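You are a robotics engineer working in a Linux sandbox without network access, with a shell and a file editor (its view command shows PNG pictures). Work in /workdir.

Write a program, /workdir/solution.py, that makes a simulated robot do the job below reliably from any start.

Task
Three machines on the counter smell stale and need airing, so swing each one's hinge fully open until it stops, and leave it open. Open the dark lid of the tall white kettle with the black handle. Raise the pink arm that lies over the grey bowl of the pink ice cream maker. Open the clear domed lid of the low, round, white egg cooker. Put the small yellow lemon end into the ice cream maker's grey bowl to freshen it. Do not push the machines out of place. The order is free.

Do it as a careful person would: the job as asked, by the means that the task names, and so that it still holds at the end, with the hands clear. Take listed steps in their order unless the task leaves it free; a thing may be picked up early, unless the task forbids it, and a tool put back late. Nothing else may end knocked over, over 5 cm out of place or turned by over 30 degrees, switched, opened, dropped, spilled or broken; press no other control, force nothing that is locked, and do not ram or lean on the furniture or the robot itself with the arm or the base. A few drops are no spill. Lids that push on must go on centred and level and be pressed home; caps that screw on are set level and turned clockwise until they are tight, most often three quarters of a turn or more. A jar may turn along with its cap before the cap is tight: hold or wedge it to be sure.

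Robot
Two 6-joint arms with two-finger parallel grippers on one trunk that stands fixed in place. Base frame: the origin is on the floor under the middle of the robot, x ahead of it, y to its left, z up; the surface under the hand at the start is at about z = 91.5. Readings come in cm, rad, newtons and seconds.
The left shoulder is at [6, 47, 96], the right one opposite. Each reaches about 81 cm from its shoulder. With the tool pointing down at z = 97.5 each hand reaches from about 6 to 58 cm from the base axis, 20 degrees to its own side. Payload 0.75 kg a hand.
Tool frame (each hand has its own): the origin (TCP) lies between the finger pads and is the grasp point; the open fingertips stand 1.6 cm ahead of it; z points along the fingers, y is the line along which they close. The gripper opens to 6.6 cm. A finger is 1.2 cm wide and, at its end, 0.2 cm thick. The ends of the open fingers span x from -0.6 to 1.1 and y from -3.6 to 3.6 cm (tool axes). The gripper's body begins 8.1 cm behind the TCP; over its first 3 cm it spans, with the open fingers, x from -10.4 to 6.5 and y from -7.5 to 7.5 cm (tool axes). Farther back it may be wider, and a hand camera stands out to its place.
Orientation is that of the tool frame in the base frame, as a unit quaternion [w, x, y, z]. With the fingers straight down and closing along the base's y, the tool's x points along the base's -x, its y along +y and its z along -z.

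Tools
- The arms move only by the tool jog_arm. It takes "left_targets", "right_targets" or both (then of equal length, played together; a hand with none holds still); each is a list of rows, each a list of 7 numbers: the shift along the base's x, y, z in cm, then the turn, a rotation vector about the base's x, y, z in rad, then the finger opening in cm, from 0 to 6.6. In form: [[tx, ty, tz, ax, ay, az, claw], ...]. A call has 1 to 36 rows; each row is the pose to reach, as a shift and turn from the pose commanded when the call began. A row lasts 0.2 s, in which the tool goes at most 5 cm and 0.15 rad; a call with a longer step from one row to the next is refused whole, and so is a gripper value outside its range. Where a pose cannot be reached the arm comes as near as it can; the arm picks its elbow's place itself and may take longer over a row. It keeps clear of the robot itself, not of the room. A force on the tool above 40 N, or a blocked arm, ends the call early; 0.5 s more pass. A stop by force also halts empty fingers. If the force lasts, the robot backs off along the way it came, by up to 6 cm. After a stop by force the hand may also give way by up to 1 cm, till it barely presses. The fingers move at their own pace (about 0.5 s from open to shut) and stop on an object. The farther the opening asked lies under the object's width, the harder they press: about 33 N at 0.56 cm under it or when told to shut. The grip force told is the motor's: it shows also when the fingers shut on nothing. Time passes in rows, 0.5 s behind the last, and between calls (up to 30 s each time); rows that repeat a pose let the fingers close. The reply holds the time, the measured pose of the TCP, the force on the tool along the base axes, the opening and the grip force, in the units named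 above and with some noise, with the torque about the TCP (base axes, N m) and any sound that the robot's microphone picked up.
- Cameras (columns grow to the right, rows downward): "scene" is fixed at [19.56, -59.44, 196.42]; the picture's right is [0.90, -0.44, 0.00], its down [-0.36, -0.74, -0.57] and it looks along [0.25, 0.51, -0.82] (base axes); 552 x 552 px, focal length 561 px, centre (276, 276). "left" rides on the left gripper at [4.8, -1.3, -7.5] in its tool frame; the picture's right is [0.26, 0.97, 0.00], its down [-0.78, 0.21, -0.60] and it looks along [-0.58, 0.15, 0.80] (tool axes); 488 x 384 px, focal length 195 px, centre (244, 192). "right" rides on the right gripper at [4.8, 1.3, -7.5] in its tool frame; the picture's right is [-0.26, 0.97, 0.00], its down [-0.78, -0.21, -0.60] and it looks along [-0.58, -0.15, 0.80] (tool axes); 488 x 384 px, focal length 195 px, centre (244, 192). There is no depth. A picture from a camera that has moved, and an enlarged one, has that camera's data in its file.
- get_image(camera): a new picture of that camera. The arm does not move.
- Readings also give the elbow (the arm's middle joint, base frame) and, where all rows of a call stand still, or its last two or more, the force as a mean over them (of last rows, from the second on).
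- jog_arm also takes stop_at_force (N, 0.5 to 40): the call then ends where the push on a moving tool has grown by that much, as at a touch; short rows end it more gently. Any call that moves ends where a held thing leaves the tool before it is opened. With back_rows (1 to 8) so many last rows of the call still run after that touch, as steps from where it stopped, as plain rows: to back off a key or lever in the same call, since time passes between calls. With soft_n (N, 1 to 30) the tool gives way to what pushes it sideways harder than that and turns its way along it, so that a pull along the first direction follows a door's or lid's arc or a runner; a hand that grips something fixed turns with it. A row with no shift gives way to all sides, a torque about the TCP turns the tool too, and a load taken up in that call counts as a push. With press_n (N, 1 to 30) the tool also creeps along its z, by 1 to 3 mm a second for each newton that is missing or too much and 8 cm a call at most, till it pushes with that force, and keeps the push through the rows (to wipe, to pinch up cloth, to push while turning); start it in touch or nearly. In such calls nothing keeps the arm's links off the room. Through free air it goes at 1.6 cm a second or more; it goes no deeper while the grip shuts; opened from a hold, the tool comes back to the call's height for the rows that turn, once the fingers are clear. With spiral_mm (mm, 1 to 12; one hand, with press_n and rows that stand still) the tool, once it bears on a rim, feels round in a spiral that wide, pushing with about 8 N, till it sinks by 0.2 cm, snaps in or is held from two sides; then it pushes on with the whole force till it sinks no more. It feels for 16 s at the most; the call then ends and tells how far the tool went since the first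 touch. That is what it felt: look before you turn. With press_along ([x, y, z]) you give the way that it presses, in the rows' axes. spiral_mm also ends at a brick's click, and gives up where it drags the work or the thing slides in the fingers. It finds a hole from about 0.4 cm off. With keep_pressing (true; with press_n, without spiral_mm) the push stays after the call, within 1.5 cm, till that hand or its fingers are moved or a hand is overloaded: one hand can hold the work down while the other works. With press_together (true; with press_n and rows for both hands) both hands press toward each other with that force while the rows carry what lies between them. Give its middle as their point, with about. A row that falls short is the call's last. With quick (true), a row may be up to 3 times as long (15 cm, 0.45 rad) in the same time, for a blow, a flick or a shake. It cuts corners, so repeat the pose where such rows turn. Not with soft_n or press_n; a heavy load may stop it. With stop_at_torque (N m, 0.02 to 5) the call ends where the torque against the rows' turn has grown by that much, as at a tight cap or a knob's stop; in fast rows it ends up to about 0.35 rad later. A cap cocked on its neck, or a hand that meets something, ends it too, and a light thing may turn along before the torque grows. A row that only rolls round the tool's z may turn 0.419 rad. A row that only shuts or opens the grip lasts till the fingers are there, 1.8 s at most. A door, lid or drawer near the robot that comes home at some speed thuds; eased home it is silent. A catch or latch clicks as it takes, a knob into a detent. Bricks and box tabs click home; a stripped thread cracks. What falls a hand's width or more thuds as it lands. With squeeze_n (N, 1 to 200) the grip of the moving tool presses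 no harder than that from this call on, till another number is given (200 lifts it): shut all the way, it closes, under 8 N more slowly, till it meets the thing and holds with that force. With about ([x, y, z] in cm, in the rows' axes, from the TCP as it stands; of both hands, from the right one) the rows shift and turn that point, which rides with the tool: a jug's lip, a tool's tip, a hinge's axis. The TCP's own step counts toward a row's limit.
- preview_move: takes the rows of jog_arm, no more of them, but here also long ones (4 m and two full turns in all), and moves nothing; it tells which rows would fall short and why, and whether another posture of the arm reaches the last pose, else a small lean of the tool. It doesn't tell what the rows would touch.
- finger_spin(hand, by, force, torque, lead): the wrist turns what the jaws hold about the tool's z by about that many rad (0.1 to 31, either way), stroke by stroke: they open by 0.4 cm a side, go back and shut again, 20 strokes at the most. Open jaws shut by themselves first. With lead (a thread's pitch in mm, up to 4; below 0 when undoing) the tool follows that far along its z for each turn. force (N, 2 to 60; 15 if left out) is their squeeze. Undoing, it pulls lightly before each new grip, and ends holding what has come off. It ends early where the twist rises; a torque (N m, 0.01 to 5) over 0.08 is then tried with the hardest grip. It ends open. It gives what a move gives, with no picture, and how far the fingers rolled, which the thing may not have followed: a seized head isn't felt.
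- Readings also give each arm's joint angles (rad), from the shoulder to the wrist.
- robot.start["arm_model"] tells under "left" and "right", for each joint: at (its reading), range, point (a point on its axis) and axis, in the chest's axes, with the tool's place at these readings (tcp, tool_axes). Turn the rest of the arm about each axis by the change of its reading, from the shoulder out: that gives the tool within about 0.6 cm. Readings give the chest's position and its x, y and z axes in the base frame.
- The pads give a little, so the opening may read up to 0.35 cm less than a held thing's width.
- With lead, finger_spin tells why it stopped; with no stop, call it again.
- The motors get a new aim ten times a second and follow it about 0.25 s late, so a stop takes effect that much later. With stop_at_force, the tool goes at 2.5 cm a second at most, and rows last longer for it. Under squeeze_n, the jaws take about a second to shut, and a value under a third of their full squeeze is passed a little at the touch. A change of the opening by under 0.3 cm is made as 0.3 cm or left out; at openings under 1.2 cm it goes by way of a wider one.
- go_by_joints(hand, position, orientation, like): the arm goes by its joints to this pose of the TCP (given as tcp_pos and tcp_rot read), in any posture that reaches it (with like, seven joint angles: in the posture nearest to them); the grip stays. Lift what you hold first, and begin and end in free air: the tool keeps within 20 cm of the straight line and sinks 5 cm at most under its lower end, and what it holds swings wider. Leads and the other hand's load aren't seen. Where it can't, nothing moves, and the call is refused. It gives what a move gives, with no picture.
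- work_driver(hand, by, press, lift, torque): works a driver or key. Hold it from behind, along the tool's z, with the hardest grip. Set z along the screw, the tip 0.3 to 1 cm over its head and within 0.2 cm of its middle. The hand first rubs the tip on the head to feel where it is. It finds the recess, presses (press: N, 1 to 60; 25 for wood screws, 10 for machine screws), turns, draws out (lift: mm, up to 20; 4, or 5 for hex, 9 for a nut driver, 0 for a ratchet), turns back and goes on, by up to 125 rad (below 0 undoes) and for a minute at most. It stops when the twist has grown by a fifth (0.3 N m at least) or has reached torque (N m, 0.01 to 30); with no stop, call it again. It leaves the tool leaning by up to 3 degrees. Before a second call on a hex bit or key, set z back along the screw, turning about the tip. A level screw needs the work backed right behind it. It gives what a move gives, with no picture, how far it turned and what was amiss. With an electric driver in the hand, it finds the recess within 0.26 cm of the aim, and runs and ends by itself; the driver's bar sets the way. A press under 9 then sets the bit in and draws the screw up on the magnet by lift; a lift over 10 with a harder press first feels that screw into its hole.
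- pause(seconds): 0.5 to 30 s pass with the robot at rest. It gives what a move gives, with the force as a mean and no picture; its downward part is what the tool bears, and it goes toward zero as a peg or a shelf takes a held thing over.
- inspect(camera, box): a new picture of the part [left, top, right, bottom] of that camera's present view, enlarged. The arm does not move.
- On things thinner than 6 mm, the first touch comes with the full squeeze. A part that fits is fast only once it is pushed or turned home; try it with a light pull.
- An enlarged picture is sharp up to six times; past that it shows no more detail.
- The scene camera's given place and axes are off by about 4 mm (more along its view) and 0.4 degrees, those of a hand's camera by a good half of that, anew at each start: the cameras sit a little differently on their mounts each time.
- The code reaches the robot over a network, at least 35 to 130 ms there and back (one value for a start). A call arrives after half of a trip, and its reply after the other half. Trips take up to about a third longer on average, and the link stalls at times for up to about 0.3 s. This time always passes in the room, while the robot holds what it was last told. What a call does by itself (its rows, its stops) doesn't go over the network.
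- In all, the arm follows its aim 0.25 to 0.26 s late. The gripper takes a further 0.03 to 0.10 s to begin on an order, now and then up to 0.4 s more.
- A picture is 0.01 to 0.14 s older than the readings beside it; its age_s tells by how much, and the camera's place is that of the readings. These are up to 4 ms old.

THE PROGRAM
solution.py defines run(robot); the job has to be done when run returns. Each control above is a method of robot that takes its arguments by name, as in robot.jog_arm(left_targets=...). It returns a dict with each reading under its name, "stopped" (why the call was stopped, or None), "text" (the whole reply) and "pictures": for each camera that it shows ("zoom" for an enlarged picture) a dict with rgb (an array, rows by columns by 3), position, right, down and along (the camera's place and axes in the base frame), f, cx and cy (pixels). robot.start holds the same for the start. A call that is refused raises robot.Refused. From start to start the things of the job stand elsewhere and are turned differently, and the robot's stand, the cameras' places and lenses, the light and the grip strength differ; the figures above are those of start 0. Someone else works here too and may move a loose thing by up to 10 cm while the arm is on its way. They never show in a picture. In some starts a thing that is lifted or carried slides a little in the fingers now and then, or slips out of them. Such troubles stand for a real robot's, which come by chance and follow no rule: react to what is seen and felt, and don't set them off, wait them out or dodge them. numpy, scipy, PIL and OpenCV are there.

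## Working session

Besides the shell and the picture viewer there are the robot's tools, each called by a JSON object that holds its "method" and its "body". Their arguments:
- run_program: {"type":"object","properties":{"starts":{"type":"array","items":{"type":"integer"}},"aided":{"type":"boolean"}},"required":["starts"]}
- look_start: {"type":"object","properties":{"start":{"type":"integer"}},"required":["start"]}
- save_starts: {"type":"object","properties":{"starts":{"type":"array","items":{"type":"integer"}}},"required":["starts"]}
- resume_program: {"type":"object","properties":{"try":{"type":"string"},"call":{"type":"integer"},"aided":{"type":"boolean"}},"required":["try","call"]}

Start 0 reads:
clock: 0.0
left_tcp_pos: [30.04, 47.08, 115.82]
left_tcp_rot: [-0.004, 0.0, 1.0, 0.0]
left_contact_force: [0.6, 0.0, -0.9]
left_torque: [0.01, 0.05, 0.03]
left_width: 6.6
left_finger_force: 0.1
left_joint angles: [-0.002, -0.337, 0.0, 1.585, 0.0, 1.901, -0.003]
left_elbow: [1.7, 47.0, 126.3]
right_tcp_pos: [30.07, -47.05, 115.81]
right_tcp_rot: [-0.003, 0.002, 1.0, -0.001]
right_contact_force: [-0.3, 0.6, 0.1]
right_torque: [-0.02, 0.01, 0.03]
right_width: 6.6
right_finger_force: 0.1
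right_joint angles: [0.0, -0.335, 0.0, 1.585, -0.002, 1.901, 0.002]
right_elbow: [1.7, -46.99, 126.31]
chest position: [0.0, -0.0, 96.0]
chest axes: [[1.0, 0.0, 0.0], [0.0, 1.0, 0.0], [0.0, 0.0, 1.0]]
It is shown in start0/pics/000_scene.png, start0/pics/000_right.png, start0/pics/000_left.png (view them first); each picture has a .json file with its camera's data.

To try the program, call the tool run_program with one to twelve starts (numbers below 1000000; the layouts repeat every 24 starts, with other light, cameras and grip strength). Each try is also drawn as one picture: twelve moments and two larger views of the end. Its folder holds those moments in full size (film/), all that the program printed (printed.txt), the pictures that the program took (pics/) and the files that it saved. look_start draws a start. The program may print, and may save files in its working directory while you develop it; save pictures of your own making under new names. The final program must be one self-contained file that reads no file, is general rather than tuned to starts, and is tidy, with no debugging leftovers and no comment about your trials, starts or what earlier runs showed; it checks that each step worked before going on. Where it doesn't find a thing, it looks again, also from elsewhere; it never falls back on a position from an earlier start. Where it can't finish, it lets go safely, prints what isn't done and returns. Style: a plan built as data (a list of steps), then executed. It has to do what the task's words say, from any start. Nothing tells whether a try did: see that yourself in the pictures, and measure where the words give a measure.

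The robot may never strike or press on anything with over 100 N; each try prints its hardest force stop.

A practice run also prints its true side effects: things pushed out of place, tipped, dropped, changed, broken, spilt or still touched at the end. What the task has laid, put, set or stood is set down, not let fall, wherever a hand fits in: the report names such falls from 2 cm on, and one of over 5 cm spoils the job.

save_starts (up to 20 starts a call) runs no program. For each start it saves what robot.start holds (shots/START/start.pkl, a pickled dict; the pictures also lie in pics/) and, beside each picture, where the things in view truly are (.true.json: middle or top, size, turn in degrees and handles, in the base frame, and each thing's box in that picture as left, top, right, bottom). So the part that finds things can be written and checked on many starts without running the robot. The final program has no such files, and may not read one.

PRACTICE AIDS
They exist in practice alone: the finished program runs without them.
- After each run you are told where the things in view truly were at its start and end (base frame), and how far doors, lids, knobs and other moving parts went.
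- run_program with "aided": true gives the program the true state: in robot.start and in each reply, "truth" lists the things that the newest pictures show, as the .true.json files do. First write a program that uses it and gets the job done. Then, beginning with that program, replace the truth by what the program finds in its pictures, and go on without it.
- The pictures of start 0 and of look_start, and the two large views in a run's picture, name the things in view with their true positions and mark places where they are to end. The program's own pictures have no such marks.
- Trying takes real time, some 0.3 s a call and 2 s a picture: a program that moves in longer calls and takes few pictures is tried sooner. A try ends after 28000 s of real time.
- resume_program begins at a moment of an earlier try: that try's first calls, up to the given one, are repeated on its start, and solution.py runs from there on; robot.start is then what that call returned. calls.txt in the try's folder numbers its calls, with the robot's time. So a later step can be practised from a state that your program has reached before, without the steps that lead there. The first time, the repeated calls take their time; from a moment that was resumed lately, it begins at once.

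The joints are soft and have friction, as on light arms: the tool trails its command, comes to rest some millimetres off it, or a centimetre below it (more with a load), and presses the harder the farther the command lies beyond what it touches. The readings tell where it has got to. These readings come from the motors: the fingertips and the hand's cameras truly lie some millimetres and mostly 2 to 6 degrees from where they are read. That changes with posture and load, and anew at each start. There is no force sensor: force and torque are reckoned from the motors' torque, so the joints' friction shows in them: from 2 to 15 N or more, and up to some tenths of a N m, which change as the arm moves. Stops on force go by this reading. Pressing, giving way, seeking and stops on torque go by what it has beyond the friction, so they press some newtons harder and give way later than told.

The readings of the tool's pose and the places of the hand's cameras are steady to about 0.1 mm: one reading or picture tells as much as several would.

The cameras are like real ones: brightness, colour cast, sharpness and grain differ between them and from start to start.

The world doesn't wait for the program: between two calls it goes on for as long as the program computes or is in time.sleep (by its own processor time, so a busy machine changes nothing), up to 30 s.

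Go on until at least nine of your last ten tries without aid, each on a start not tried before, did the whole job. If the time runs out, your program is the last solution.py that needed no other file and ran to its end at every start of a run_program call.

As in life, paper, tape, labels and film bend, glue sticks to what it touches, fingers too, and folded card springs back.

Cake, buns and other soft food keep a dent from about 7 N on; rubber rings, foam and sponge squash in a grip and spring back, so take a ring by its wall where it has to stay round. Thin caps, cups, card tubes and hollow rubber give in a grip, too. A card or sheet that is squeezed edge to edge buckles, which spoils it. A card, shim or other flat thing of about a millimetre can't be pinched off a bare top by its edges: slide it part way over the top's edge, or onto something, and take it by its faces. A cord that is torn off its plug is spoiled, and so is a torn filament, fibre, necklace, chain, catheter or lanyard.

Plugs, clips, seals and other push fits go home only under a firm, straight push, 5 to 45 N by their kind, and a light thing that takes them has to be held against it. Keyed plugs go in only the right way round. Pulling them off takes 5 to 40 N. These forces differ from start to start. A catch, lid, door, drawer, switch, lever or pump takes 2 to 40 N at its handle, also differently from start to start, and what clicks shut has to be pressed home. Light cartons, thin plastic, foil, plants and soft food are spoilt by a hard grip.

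```bash
cd /workdir; ls -laR . | head -50; cat start0/pics/*.json; nproc; free -g; python3 -V; pip list 2>/dev/null
```

```text
.:
total 16
drwxr-xr-x  4 agent agent 4096 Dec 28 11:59 .
drwxr-xr-x 22 root  root  4096 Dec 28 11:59 ..
drwxr-xr-x  2 agent agent 4096 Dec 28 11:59 pics
drwxr-xr-x  3 agent agent 4096 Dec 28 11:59 start0

./pics:
total 8
drwxr-xr-x 2 agent agent 4096 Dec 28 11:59 .
drwxr-xr-x 4 agent agent 4096 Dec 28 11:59 ..

./start0:
total 12
drwxr-xr-x 3 agent agent 4096 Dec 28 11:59 .
drwxr-xr-x 4 agent agent 4096 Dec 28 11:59 ..
drwxr-xr-x 2 agent agent 4096 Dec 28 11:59 pics

./start0/pics:
total 1020
drwxr-xr-x 2 agent agent   4096 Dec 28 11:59 .
drwxr-xr-x 3 agent agent   4096 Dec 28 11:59 ..
-rw-r--r-- 1 agent agent    193 Jan  1  1970 000_left.json
-rw-r--r-- 1 agent agent 271033 Jan  1  1970 000_left.png
-rw-r--r-- 1 agent agent    197 Jan  1  1970 000_right.json
-rw-r--r-- 1 agent agent 224403 Jan  1  1970 000_right.png
-rw-r--r-- 1 agent agent    197 Jan  1  1970 000_scene.json
-rw-r--r-- 1 agent agent 523681 Jan  1  1970 000_scene.png
{"position": [25.26, 45.74, 123.38], "right": [-0.256, 0.9666, 0.002], "down": [0.7787, 0.2051, 0.593], "along": [0.5728, 0.1534, -0.8052], "f": 195.3, "cx": 244.0, "cy": 192.0, "age_s": 0.045}{"position": [25.24, -45.66, 123.38], "right": [0.2596, 0.9657, -0.0015], "down": [0.7776, -0.208, 0.5934], "along": [0.5726, -0.1552, -0.805], "f": 195.3, "cx": 244.0, "cy": 192.0, "age_s": 0.044}{"position": [19.56, -59.44, 196.42], "right": [0.8981, -0.4398, 0.0], "down": [-0.3627, -0.7406, -0.5657], "along": [0.2488, 0.5081, -0.8246], "f": 560.6, "cx": 276.0, "cy": 276.0, "age_s": 0.036}2
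               total        used        free      shared  buff/cache   available
Mem:               3           0           3           0           0           3
Swap:              0           0           0
Python 3.13.15
```

View /workdir/start0/pics/000_scene.png

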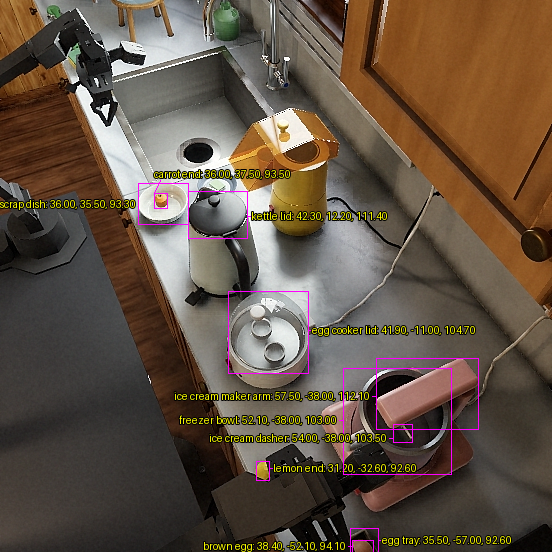

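View /workdir/start0/pics/000_right.png

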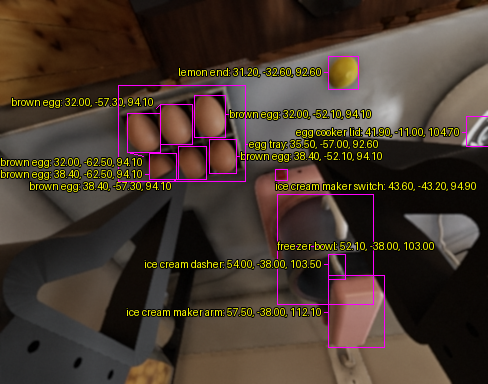

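View /workdir/start0/pics/000_left.png

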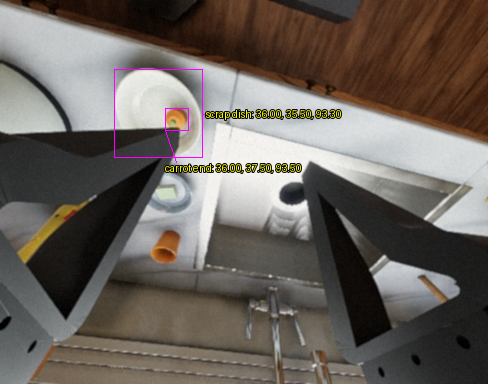

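{"method": "save_starts", "body": {"starts": [0,1,2,3,4,5,6,7,8,9,10,11,12,13,14,15,16,17,18,19]}}

```text
shots/0: start.pkl, pics/000_scene.true.json, pics/000_right.true.json, pics/000_left.true.json
shots/1: start.pkl, pics/000_scene.true.json, pics/000_right.true.json, pics/000_left.true.json
shots/2: start.pkl, pics/000_scene.true.json, pics/000_right.true.json, pics/000_left.true.json
shots/3: start.pkl, pics/000_scene.true.json, pics/000_right.true.json, pics/000_left.true.json
shots/4: start.pkl, pics/000_scene.true.json, pics/000_right.true.json, pics/000_left.true.json
shots/5: start.pkl, pics/000_scene.true.json, pics/000_right.true.json, pics/000_left.true.json
shots/6: start.pkl, pics/000_scene.true.json, pics/000_right.true.json, pics/000_left.true.json
shots/7: start.pkl, pics/000_scene.true.json, pics/000_right.true.json, pics/000_left.true.json
shots/8: start.pkl, pics/000_scene.true.json, pics/000_right.true.json, pics/000_left.true.json
shots/9: start.pkl, pics/000_scene.true.json, pics/000_right.true.json, pics/000_left.true.json
shots/10: start.pkl, pics/000_scene.true.json, pics/000_right.true.json, pics/000_left.true.json
shots/11: start.pkl, pics/000_scene.true.json, pics/000_right.true.json, pics/000_left.true.json
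shots/12: start.pkl, pics/000_scene.true.json, pics/000_right.true.json, pics/000_left.true.json
shots/13: start.pkl, pics/000_scene.true.json, pics/000_right.true.json, pics/000_left.true.json
shots/14: start.pkl, pics/000_scene.true.json, pics/000_right.true.json, pics/000_left.true.json
shots/15: start.pkl, pics/000_scene.true.json, pics/000_right.true.json, pics/000_left.true.json
shots/16: start.pkl, pics/000_scene.true.json, pics/000_right.true.json, pics/000_left.true.json
shots/17: start.pkl, pics/000_scene.true.json, pics/000_right.true.json, pics/000_left.true.json
shots/18: start.pkl, pics/000_scene.true.json, pics/000_right.true.json, pics/000_left.true.json
shots/19: start.pkl, pics/000_scene.true.json, pics/000_right.true.json, pics/000_left.true.json
```

{"method": "save_starts", "body": {"starts": [20,21,22,23,24,25,26,27,28,29,30,31,32,33,34,35,36,37,38,39]}}

```text
shots/20: start.pkl, pics/000_scene.true.json, pics/000_right.true.json, pics/000_left.true.json
shots/21: start.pkl, pics/000_scene.true.json, pics/000_right.true.json, pics/000_left.true.json
shots/22: start.pkl, pics/000_scene.true.json, pics/000_right.true.json, pics/000_left.true.json
shots/23: start.pkl, pics/000_scene.true.json, pics/000_right.true.json, pics/000_left.true.json
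shots/24: start.pkl, pics/000_scene.true.json, pics/000_right.true.json, pics/000_left.true.json
shots/25: start.pkl, pics/000_scene.true.json, pics/000_right.true.json, pics/000_left.true.json
shots/26: start.pkl, pics/000_scene.true.json, pics/000_right.true.json, pics/000_left.true.json
shots/27: start.pkl, pics/000_scene.true.json, pics/000_right.true.json, pics/000_left.true.json
shots/28: start.pkl, pics/000_scene.true.json, pics/000_right.true.json, pics/000_left.true.json
shots/29: start.pkl, pics/000_scene.true.json, pics/000_right.true.json, pics/000_left.true.json
shots/30: start.pkl, pics/000_scene.true.json, pics/000_right.true.json, pics/000_left.true.json
shots/31: start.pkl, pics/000_scene.true.json, pics/000_right.true.json, pics/000_left.true.json
shots/32: start.pkl, pics/000_scene.true.json, pics/000_right.true.json, pics/000_left.true.json
shots/33: start.pkl, pics/000_scene.true.json, pics/000_right.true.json, pics/000_left.true.json
shots/34: start.pkl, pics/000_scene.true.json, pics/000_right.true.json, pics/000_left.true.json
shots/35: start.pkl, pics/000_scene.true.json, pics/000_right.true.json, pics/000_left.true.json
shots/36: start.pkl, pics/000_scene.true.json, pics/000_right.true.json, pics/000_left.true.json
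shots/37: start.pkl, pics/000_scene.true.json, pics/000_right.true.json, pics/000_left.true.json
shots/38: start.pkl, pics/000_scene.true.json, pics/000_right.true.json, pics/000_left.true.json
shots/39: start.pkl, pics/000_scene.true.json, pics/000_right.true.json, pics/000_left.true.json
```

```bash
cd /workdir; ls shots/0 shots/0/pics; cat shots/0/pics/000_scene.true.json; echo; python3 -c "
import pickle
d=pickle.load(open('shots/0/start.pkl','rb'))
for k,v in d.items():
    if k=='pictures':
        for c,p in v.items(): print(c,{a:(b if a!='rgb' else b.shape) for a,b in p.items()})
    else: print(k,':',v)
"; python3 -c "
import numpy,scipy,cv2,PIL;print(numpy.__version__,scipy.__version__,cv2.__version__,PIL.__version__)"; python3 -c "help('modules')" 2>/dev/null | tail -70; which gcc g++ cc
```

```text
shots/0:
pics
start.pkl

shots/0/pics:
000_left.json
000_left.png
000_left.true.json
000_right.json
000_right.png
000_right.true.json
000_scene.json
000_scene.png
000_scene.true.json
{"time_s": 0.0, "things": [{"name": "kettle lid", "centre": [42.3, 12.2, 111.4], "handles": [[42.2, 13.8, 113.7]], "moves": "turns", "axis": [1.0, 0.0, 0.0], "pivot": [42.2, 6.3, 111.4], "now": -0.0, "shut_open": [0.0, 82.0], "box": [188, 191, 247, 238]}, {"name": "ice cream maker arm", "centre": [57.5, -38.0, 112.1], "handles": [[50.5, -38.0, 112.1]], "moves": "turns", "axis": [0.0, 1.0, 0.0], "pivot": [65.0, -38.0, 111.5], "now": -0.0, "shut_open": [0.0, 95.0], "box": [376, 358, 478, 429]}, {"name": "egg cooker lid", "centre": [41.9, -11.0, 104.7], "handles": [[40.0, -11.0, 109.2]], "moves": "turns", "axis": [0.0, 1.0, 0.0], "pivot": [50.8, -11.0, 99.3], "now": -0.0, "shut_open": [0.0, 100.0], "box": [228, 291, 308, 373]}, {"name": "lemon end", "centre": [31.2, -32.6, 92.6], "size":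 [4.0, 4.0, 2.2], "yaw": -23.0, "tilt": 0, "foot_top_z": [91.5, 93.7], "box": [256, 461, 269, 480]}, {"name": "freezer bowl", "centre": [52.1, -38.0, 103.0], "size": [15.0, 18.8, 11.0], "yaw": -90.0, "tilt": 0, "foot_top_z": [97.5, 108.5], "handles": [[43.5, -38.0, 104.2]], "box": [343, 368, 451, 474]}, {"name": "brown egg", "centre": [32.0, -52.1, 94.1], "size": [4.3, 4.3, 5.7], "yaw": 57.0, "tilt": 96, "foot_top_z": [91.4, 96.9]}, {"name": "brown egg", "centre": [38.4, -52.1, 94.1], "size": [4.3, 4.3, 5.7], "yaw": 57.0, "tilt": 96, "foot_top_z": [91.4, 96.9], "box": [352, 540, 373, 552]}, {"name": "brown egg", "centre": [32.0, -57.3, 94.1], "size": [4.3, 4.3, 5.7], "yaw": 57.0, "tilt": 96, "foot_top_z": [91.4, 96.9]}, {"name": "carrot end", "centre": [36.0, 37.5, 93.5], "size": [3.0, 3.0, 2.6], "yaw": 90.0, "tilt": 0, "foot_top_z": [92.2, 94.8], "box": [154, 193, 167, 208]}, {"name": "ice cream maker switch", "centre": [43.6, -43.2, 94.9], "handles": [[43.2, -43.2, 95.7]], "moves": "turns", "axis": [0.0, 1.0, 0.0], "pivot": [44.0, -43.2, 94.8], "now": -0.0, "shut_open": [0.0, 18.0]}, {"name": "brown egg", "centre": [38.4, -57.3, 94.1], "size": [4.3, 4.3, 5.7], "yaw": 57.0, "tilt": 96, "foot_top_z": [91.4, 96.9]}, {"name": "egg tray", "centre": [35.5, -57.0, 92.6], "size": [16.0, 13.2, 2.2], "yaw": 90.0, "tilt": 0, "foot_top_z": [91.5, 93.7], "box": [350, 528, 378, 552]}, {"name": "scrap dish", "centre": [36.0, 35.5, 93.3], "size": [12.0, 11.7, 3.6], "yaw": 90.0, "tilt": 0, "foot_top_z": [91.5, 95.1], "box": [138, 183, 188, 224]}, {"name": "brown egg", "centre": [32.0, -62.5, 94.1], "size": [4.3, 4.3, 5.7], "yaw": 57.0, "tilt": 96, "foot_top_z": [91.4, 96.9]}, {"name": "brown egg", "centre": [38.4, -62.5, 94.1], "size": [4.3, 4.3, 5.7], "yaw": 57.0, "tilt": 96, "foot_top_z":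 [91.4, 96.9]}, {"name": "ice cream dasher", "centre": [54.0, -38.0, 103.5], "moves": "turns", "axis": [0.0, 0.0, 1.0], "pivot": [54.0, -38.0, 106.5], "now": 0.0, "shut_open": [0.0, 360.0], "box": [393, 424, 412, 442]}]}
stopped : None
text : clock: 0.0
left_tcp_pos: [30.04, 47.08, 115.82]
left_tcp_rot: [-0.004, 0.0, 1.0, 0.0]
left_contact_force: [0.6, 0.0, -0.9]
left_torque: [0.01, 0.05, 0.03]
left_width: 6.6
left_finger_force: 0.1
left_joint angles: [-0.002, -0.337, 0.0, 1.585, 0.0, 1.901, -0.003]
left_elbow: [1.7, 47.0, 126.3]
right_tcp_pos: [30.07, -47.05, 115.81]
right_tcp_rot: [-0.003, 0.002, 1.0, -0.001]
right_contact_force: [-0.3, 0.6, 0.1]
right_torque: [-0.02, 0.01, 0.03]
right_width: 6.6
right_finger_force: 0.1
right_joint angles: [0.0, -0.335, 0.0, 1.585, -0.002, 1.901, 0.002]
right_elbow: [1.7, -46.99, 126.31]
chest position: [0.0, -0.0, 96.0]
chest axes: [[1.0, 0.0, 0.0], [0.0, 1.0, 0.0], [0.0, 0.0, 1.0]]
clock : 0.0
left_tcp_pos : [30.04, 47.08, 115.82]
left_tcp_rot : [-0.004, 0.0, 1.0, 0.0]
left_contact_force : [0.6, 0.0, -0.9]
left_torque : [0.01, 0.05, 0.03]
left_width : 6.6
left_finger_force : 0.1
left_joint angles : [-0.002, -0.337, 0.0, 1.585, 0.0, 1.901, -0.003]
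left_elbow : [1.7, 47.0, 126.3]
right_tcp_pos : [30.07, -47.05, 115.81]
right_tcp_rot : [-0.003, 0.002, 1.0, -0.001]
right_contact_force : [-0.3, 0.6, 0.1]
right_torque : [-0.02, 0.01, 0.03]
right_width : 6.6
right_finger_force : 0.1
right_joint angles : [0.0, -0.335, 0.0, 1.585, -0.002, 1.901, 0.002]
right_elbow : [1.7, -46.99, 126.31]
chest position : [0.0, -0.0, 96.0]
chest axes : [[1.0, 0.0, 0.0], [0.0, 1.0, 0.0], [0.0, 0.0, 1.0]]
scene {'position': array([ 19.56, -59.44, 196.42]), 'right': array([ 0.8981, -0.4398,  0.    ]), 'down': array([-0.3627, -0.7406, -0.5657]), 'along': array([ 0.2488,  0.5081, -0.8246]), 'f': 560.6, 'cx': 276.0, 'cy': 276.0, 'age_s': 0.036, 'rgb': (552, 552, 3)}
right {'position': array([ 25.24, -45.66, 123.38]), 'right': array([ 0.2596,  0.9657, -0.0015]), 'down': array([ 0.7776, -0.208 ,  0.5934]), 'along': array([ 0.5726, -0.1552, -0.805 ]), 'f': 195.3, 'cx': 244.0, 'cy': 192.0, 'age_s': 0.044, 'rgb': (384, 488, 3)}
left {'position': array([ 25.26,  45.74, 123.38]), 'right': array([-0.256 ,  0.9666,  0.002 ]), 'down': array([0.7787, 0.2051, 0.593 ]), 'along': array([ 0.5728,  0.1534, -0.8052]), 'f': 195.3, 'cx': 244.0, 'cy': 192.0, 'age_s': 0.045, 'rgb': (384, 488, 3)}
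arm_model : {'left': {'at': [-0.00209, -0.3365, 0.0, 1.58441, 0.0, 1.90084, -0.00297], 'range': [[-3.05433, 3.05433], [-1.81514, 1.22173], [0.0, 0.0], [0.03491, 3.10669], [-3.05433, 3.05433], [-1.8326, 2.19911], [-3.05433, 3.05433]], 'point': [[6.0, 47.0, -4.8], [6.0, 47.0, 0.0], [6.0, 47.0, 0.0], [1.72, 46.99, 30.28], [20.68, 47.03, 36.63], [30.17, 47.05, 39.8], [30.09, 47.05, 29.33]], 'axis': [[0.0, 0.0, -1.0], [-0.002, 1.0, 0.0], [0.0, 0.0, 0.0], [-0.002, 1.0, 0.0], [-0.9483, -0.0019, -0.3173], [-0.002, 1.0, 0.0001], [0.0072, 0.0, 1.0]], 'slides': [False, False, False, False, False, False, False], 'tcp': [30.03, 47.05, 19.83], 'tool_axes': [[-1.0, 0.0002, 0.0064], [0.0002, 1.0, 0.0], [-0.0064, 0.0, -1.0]]}, 'right': {'at': [-0.00087, -0.33563, 0.0, 1.58441, -0.00087, 1.89997, 0.00192], 'range': [[-3.05433, 3.05433], [-1.81514, 1.22173], [0.0, 0.0], [0.03491, 3.10669], [-3.05433, 3.05433], [-1.8326, 2.19911], [-3.05433, 3.05433]], 'point': [[6.0, -47.0, -4.81], [6.0, -47.0, 0.0], [6.0, -47.0, 0.0], [1.74, -47.0, 30.29], [20.71, -47.01, 36.62], [30.2, -47.02, 39.78], [30.12, -47.03, 29.31]], 'axis': [[0.0, 0.0, 1.0], [0.0008, 1.0, 0.0], [0.0, 0.0, 0.0], [0.0008, 1.0, 0.0], [0.9486, -0.0007, 0.3166], [0.0011, 1.0, -0.0009], [-0.007, -0.0009, -1.0]], 'slides': [False, False, False, False, False, False, False], 'tcp': [30.06, -47.04, 19.81], 'tool_axes': [[-1.0, 0.0038, 0.0062], [0.0038, 1.0, -0.0009], [-0.0062, -0.0009, -1.0]]}}
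2.3.5 1.16.1 4.12.0 12.3.0
_blake2             _testclinic_limited gettext             shlex
_bz2                _testexternalinspection glfw                shutil
_codecs             _testimportmultiple glob                signal
_codecs_cn          _testinternalcapi   graphlib            site
_codecs_hk          _testlimitedcapi    grp                 smtplib
_codecs_iso2022     _testmultiphase     gzip                socket
_codecs_jp          _testsinglephase    hashlib             socketserver
_codecs_kr          _thread             heapq               sqlite3
_codecs_tw          _threading_local    hmac                sre_compile
_collections        _tokenize           html                sre_constants
_collections_abc    _tracemalloc        http                sre_parse
_colorize           _typing             idlelib             ssl
_compat_pickle      _uuid               imaplib             stat
_compression        _warnings           importlib           statistics
_contextvars        _weakref            importlib_resources string
_csv                _weakrefset         inspect             stringprep
_ctypes             _xxtestfuzz         io                  struct
_ctypes_test        _zoneinfo           ipaddress           subprocess
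_curses             abc                 itertools           symtable
_curses_panel       absl                json                sys
_datetime           antigravity         keyword             sysconfig
_dbm                argparse            linecache           syslog
_decimal            array               locale              tabnanny
_elementtree        ast                 logging             tarfile
_functools          asyncio             lzma                tempfile
_gdbm               atexit              mailbox             termios
_hashlib            base64              marshal             test
_heapq              bdb                 math                textwrap
_imp                binascii            mimetypes           this
_interpchannels     bisect              mmap                threading
_interpqueues       builtins            modulefinder        time
_interpreters       bz2                 mujoco              timeit
_io                 cProfile            multiprocessing     tkinter
_ios_support        calendar            netrc               token
_json               cmath               ntpath              tokenize
_locale             cmd                 nturl2path          tomllib
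_lsprof             code                numbers             trace
_lzma               codecs              numpy               traceback
_markupbase         codeop              opcode              tracemalloc
_md5                collections         operator            tty
_multibytecodec     colorsys            optparse            turtle
_multiprocessing    compileall          os                  turtledemo
_opcode             concurrent          pathlib             types
_opcode_metadata    configparser        pdb                 typing
_operator           contextlib          pickle              typing_extensions
_osx_support        contextvars         pickletools         unicodedata
_pickle             copy                pkgutil             unittest
_posixshmem         copyreg             platform            urllib
_posixsubprocess    csv                 plistlib            uuid
_py_abc             ctypes              poplib              venv
_pydatetime         curses              posix               warnings
_pydecimal          cv2                 posixpath           wave
_pyio               dataclasses         pprint              weakref
_pylong             datetime            profile             webbrowser
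_pyrepl             dbm                 pstats              wsgiref
_queue              decimal             pty                 xml
_random             difflib             pwd                 xmlrpc
_sha1               dis                 py_compile          xxlimited
_sha2               doctest             pyclbr              xxlimited_35
_sha3               email               pydoc               xxsubtype
_signal             encodings           pydoc_data          zipapp
_sitebuiltins       ensurepip           pyexpat             zipfile
_socket             enum                queue               zipimport
_sqlite3            errno               quopri              zipp
_sre                etils               random              zlib
_ssl                faulthandler        re                  zoneinfo

Enter any module name to get more help.  Or, type "modules spam" to search
for modules whose name or summary contain the string "spam".
which: no gcc in (/usr/local/sbin:/usr/local/bin:/usr/sbin:/usr/bin:/sbin:/bin)
which: no g++ in (/usr/local/sbin:/usr/local/bin:/usr/sbin:/usr/bin:/sbin:/bin)
which: no cc in (/usr/local/sbin:/usr/local/bin:/usr/sbin:/usr/bin:/sbin:/bin)
```

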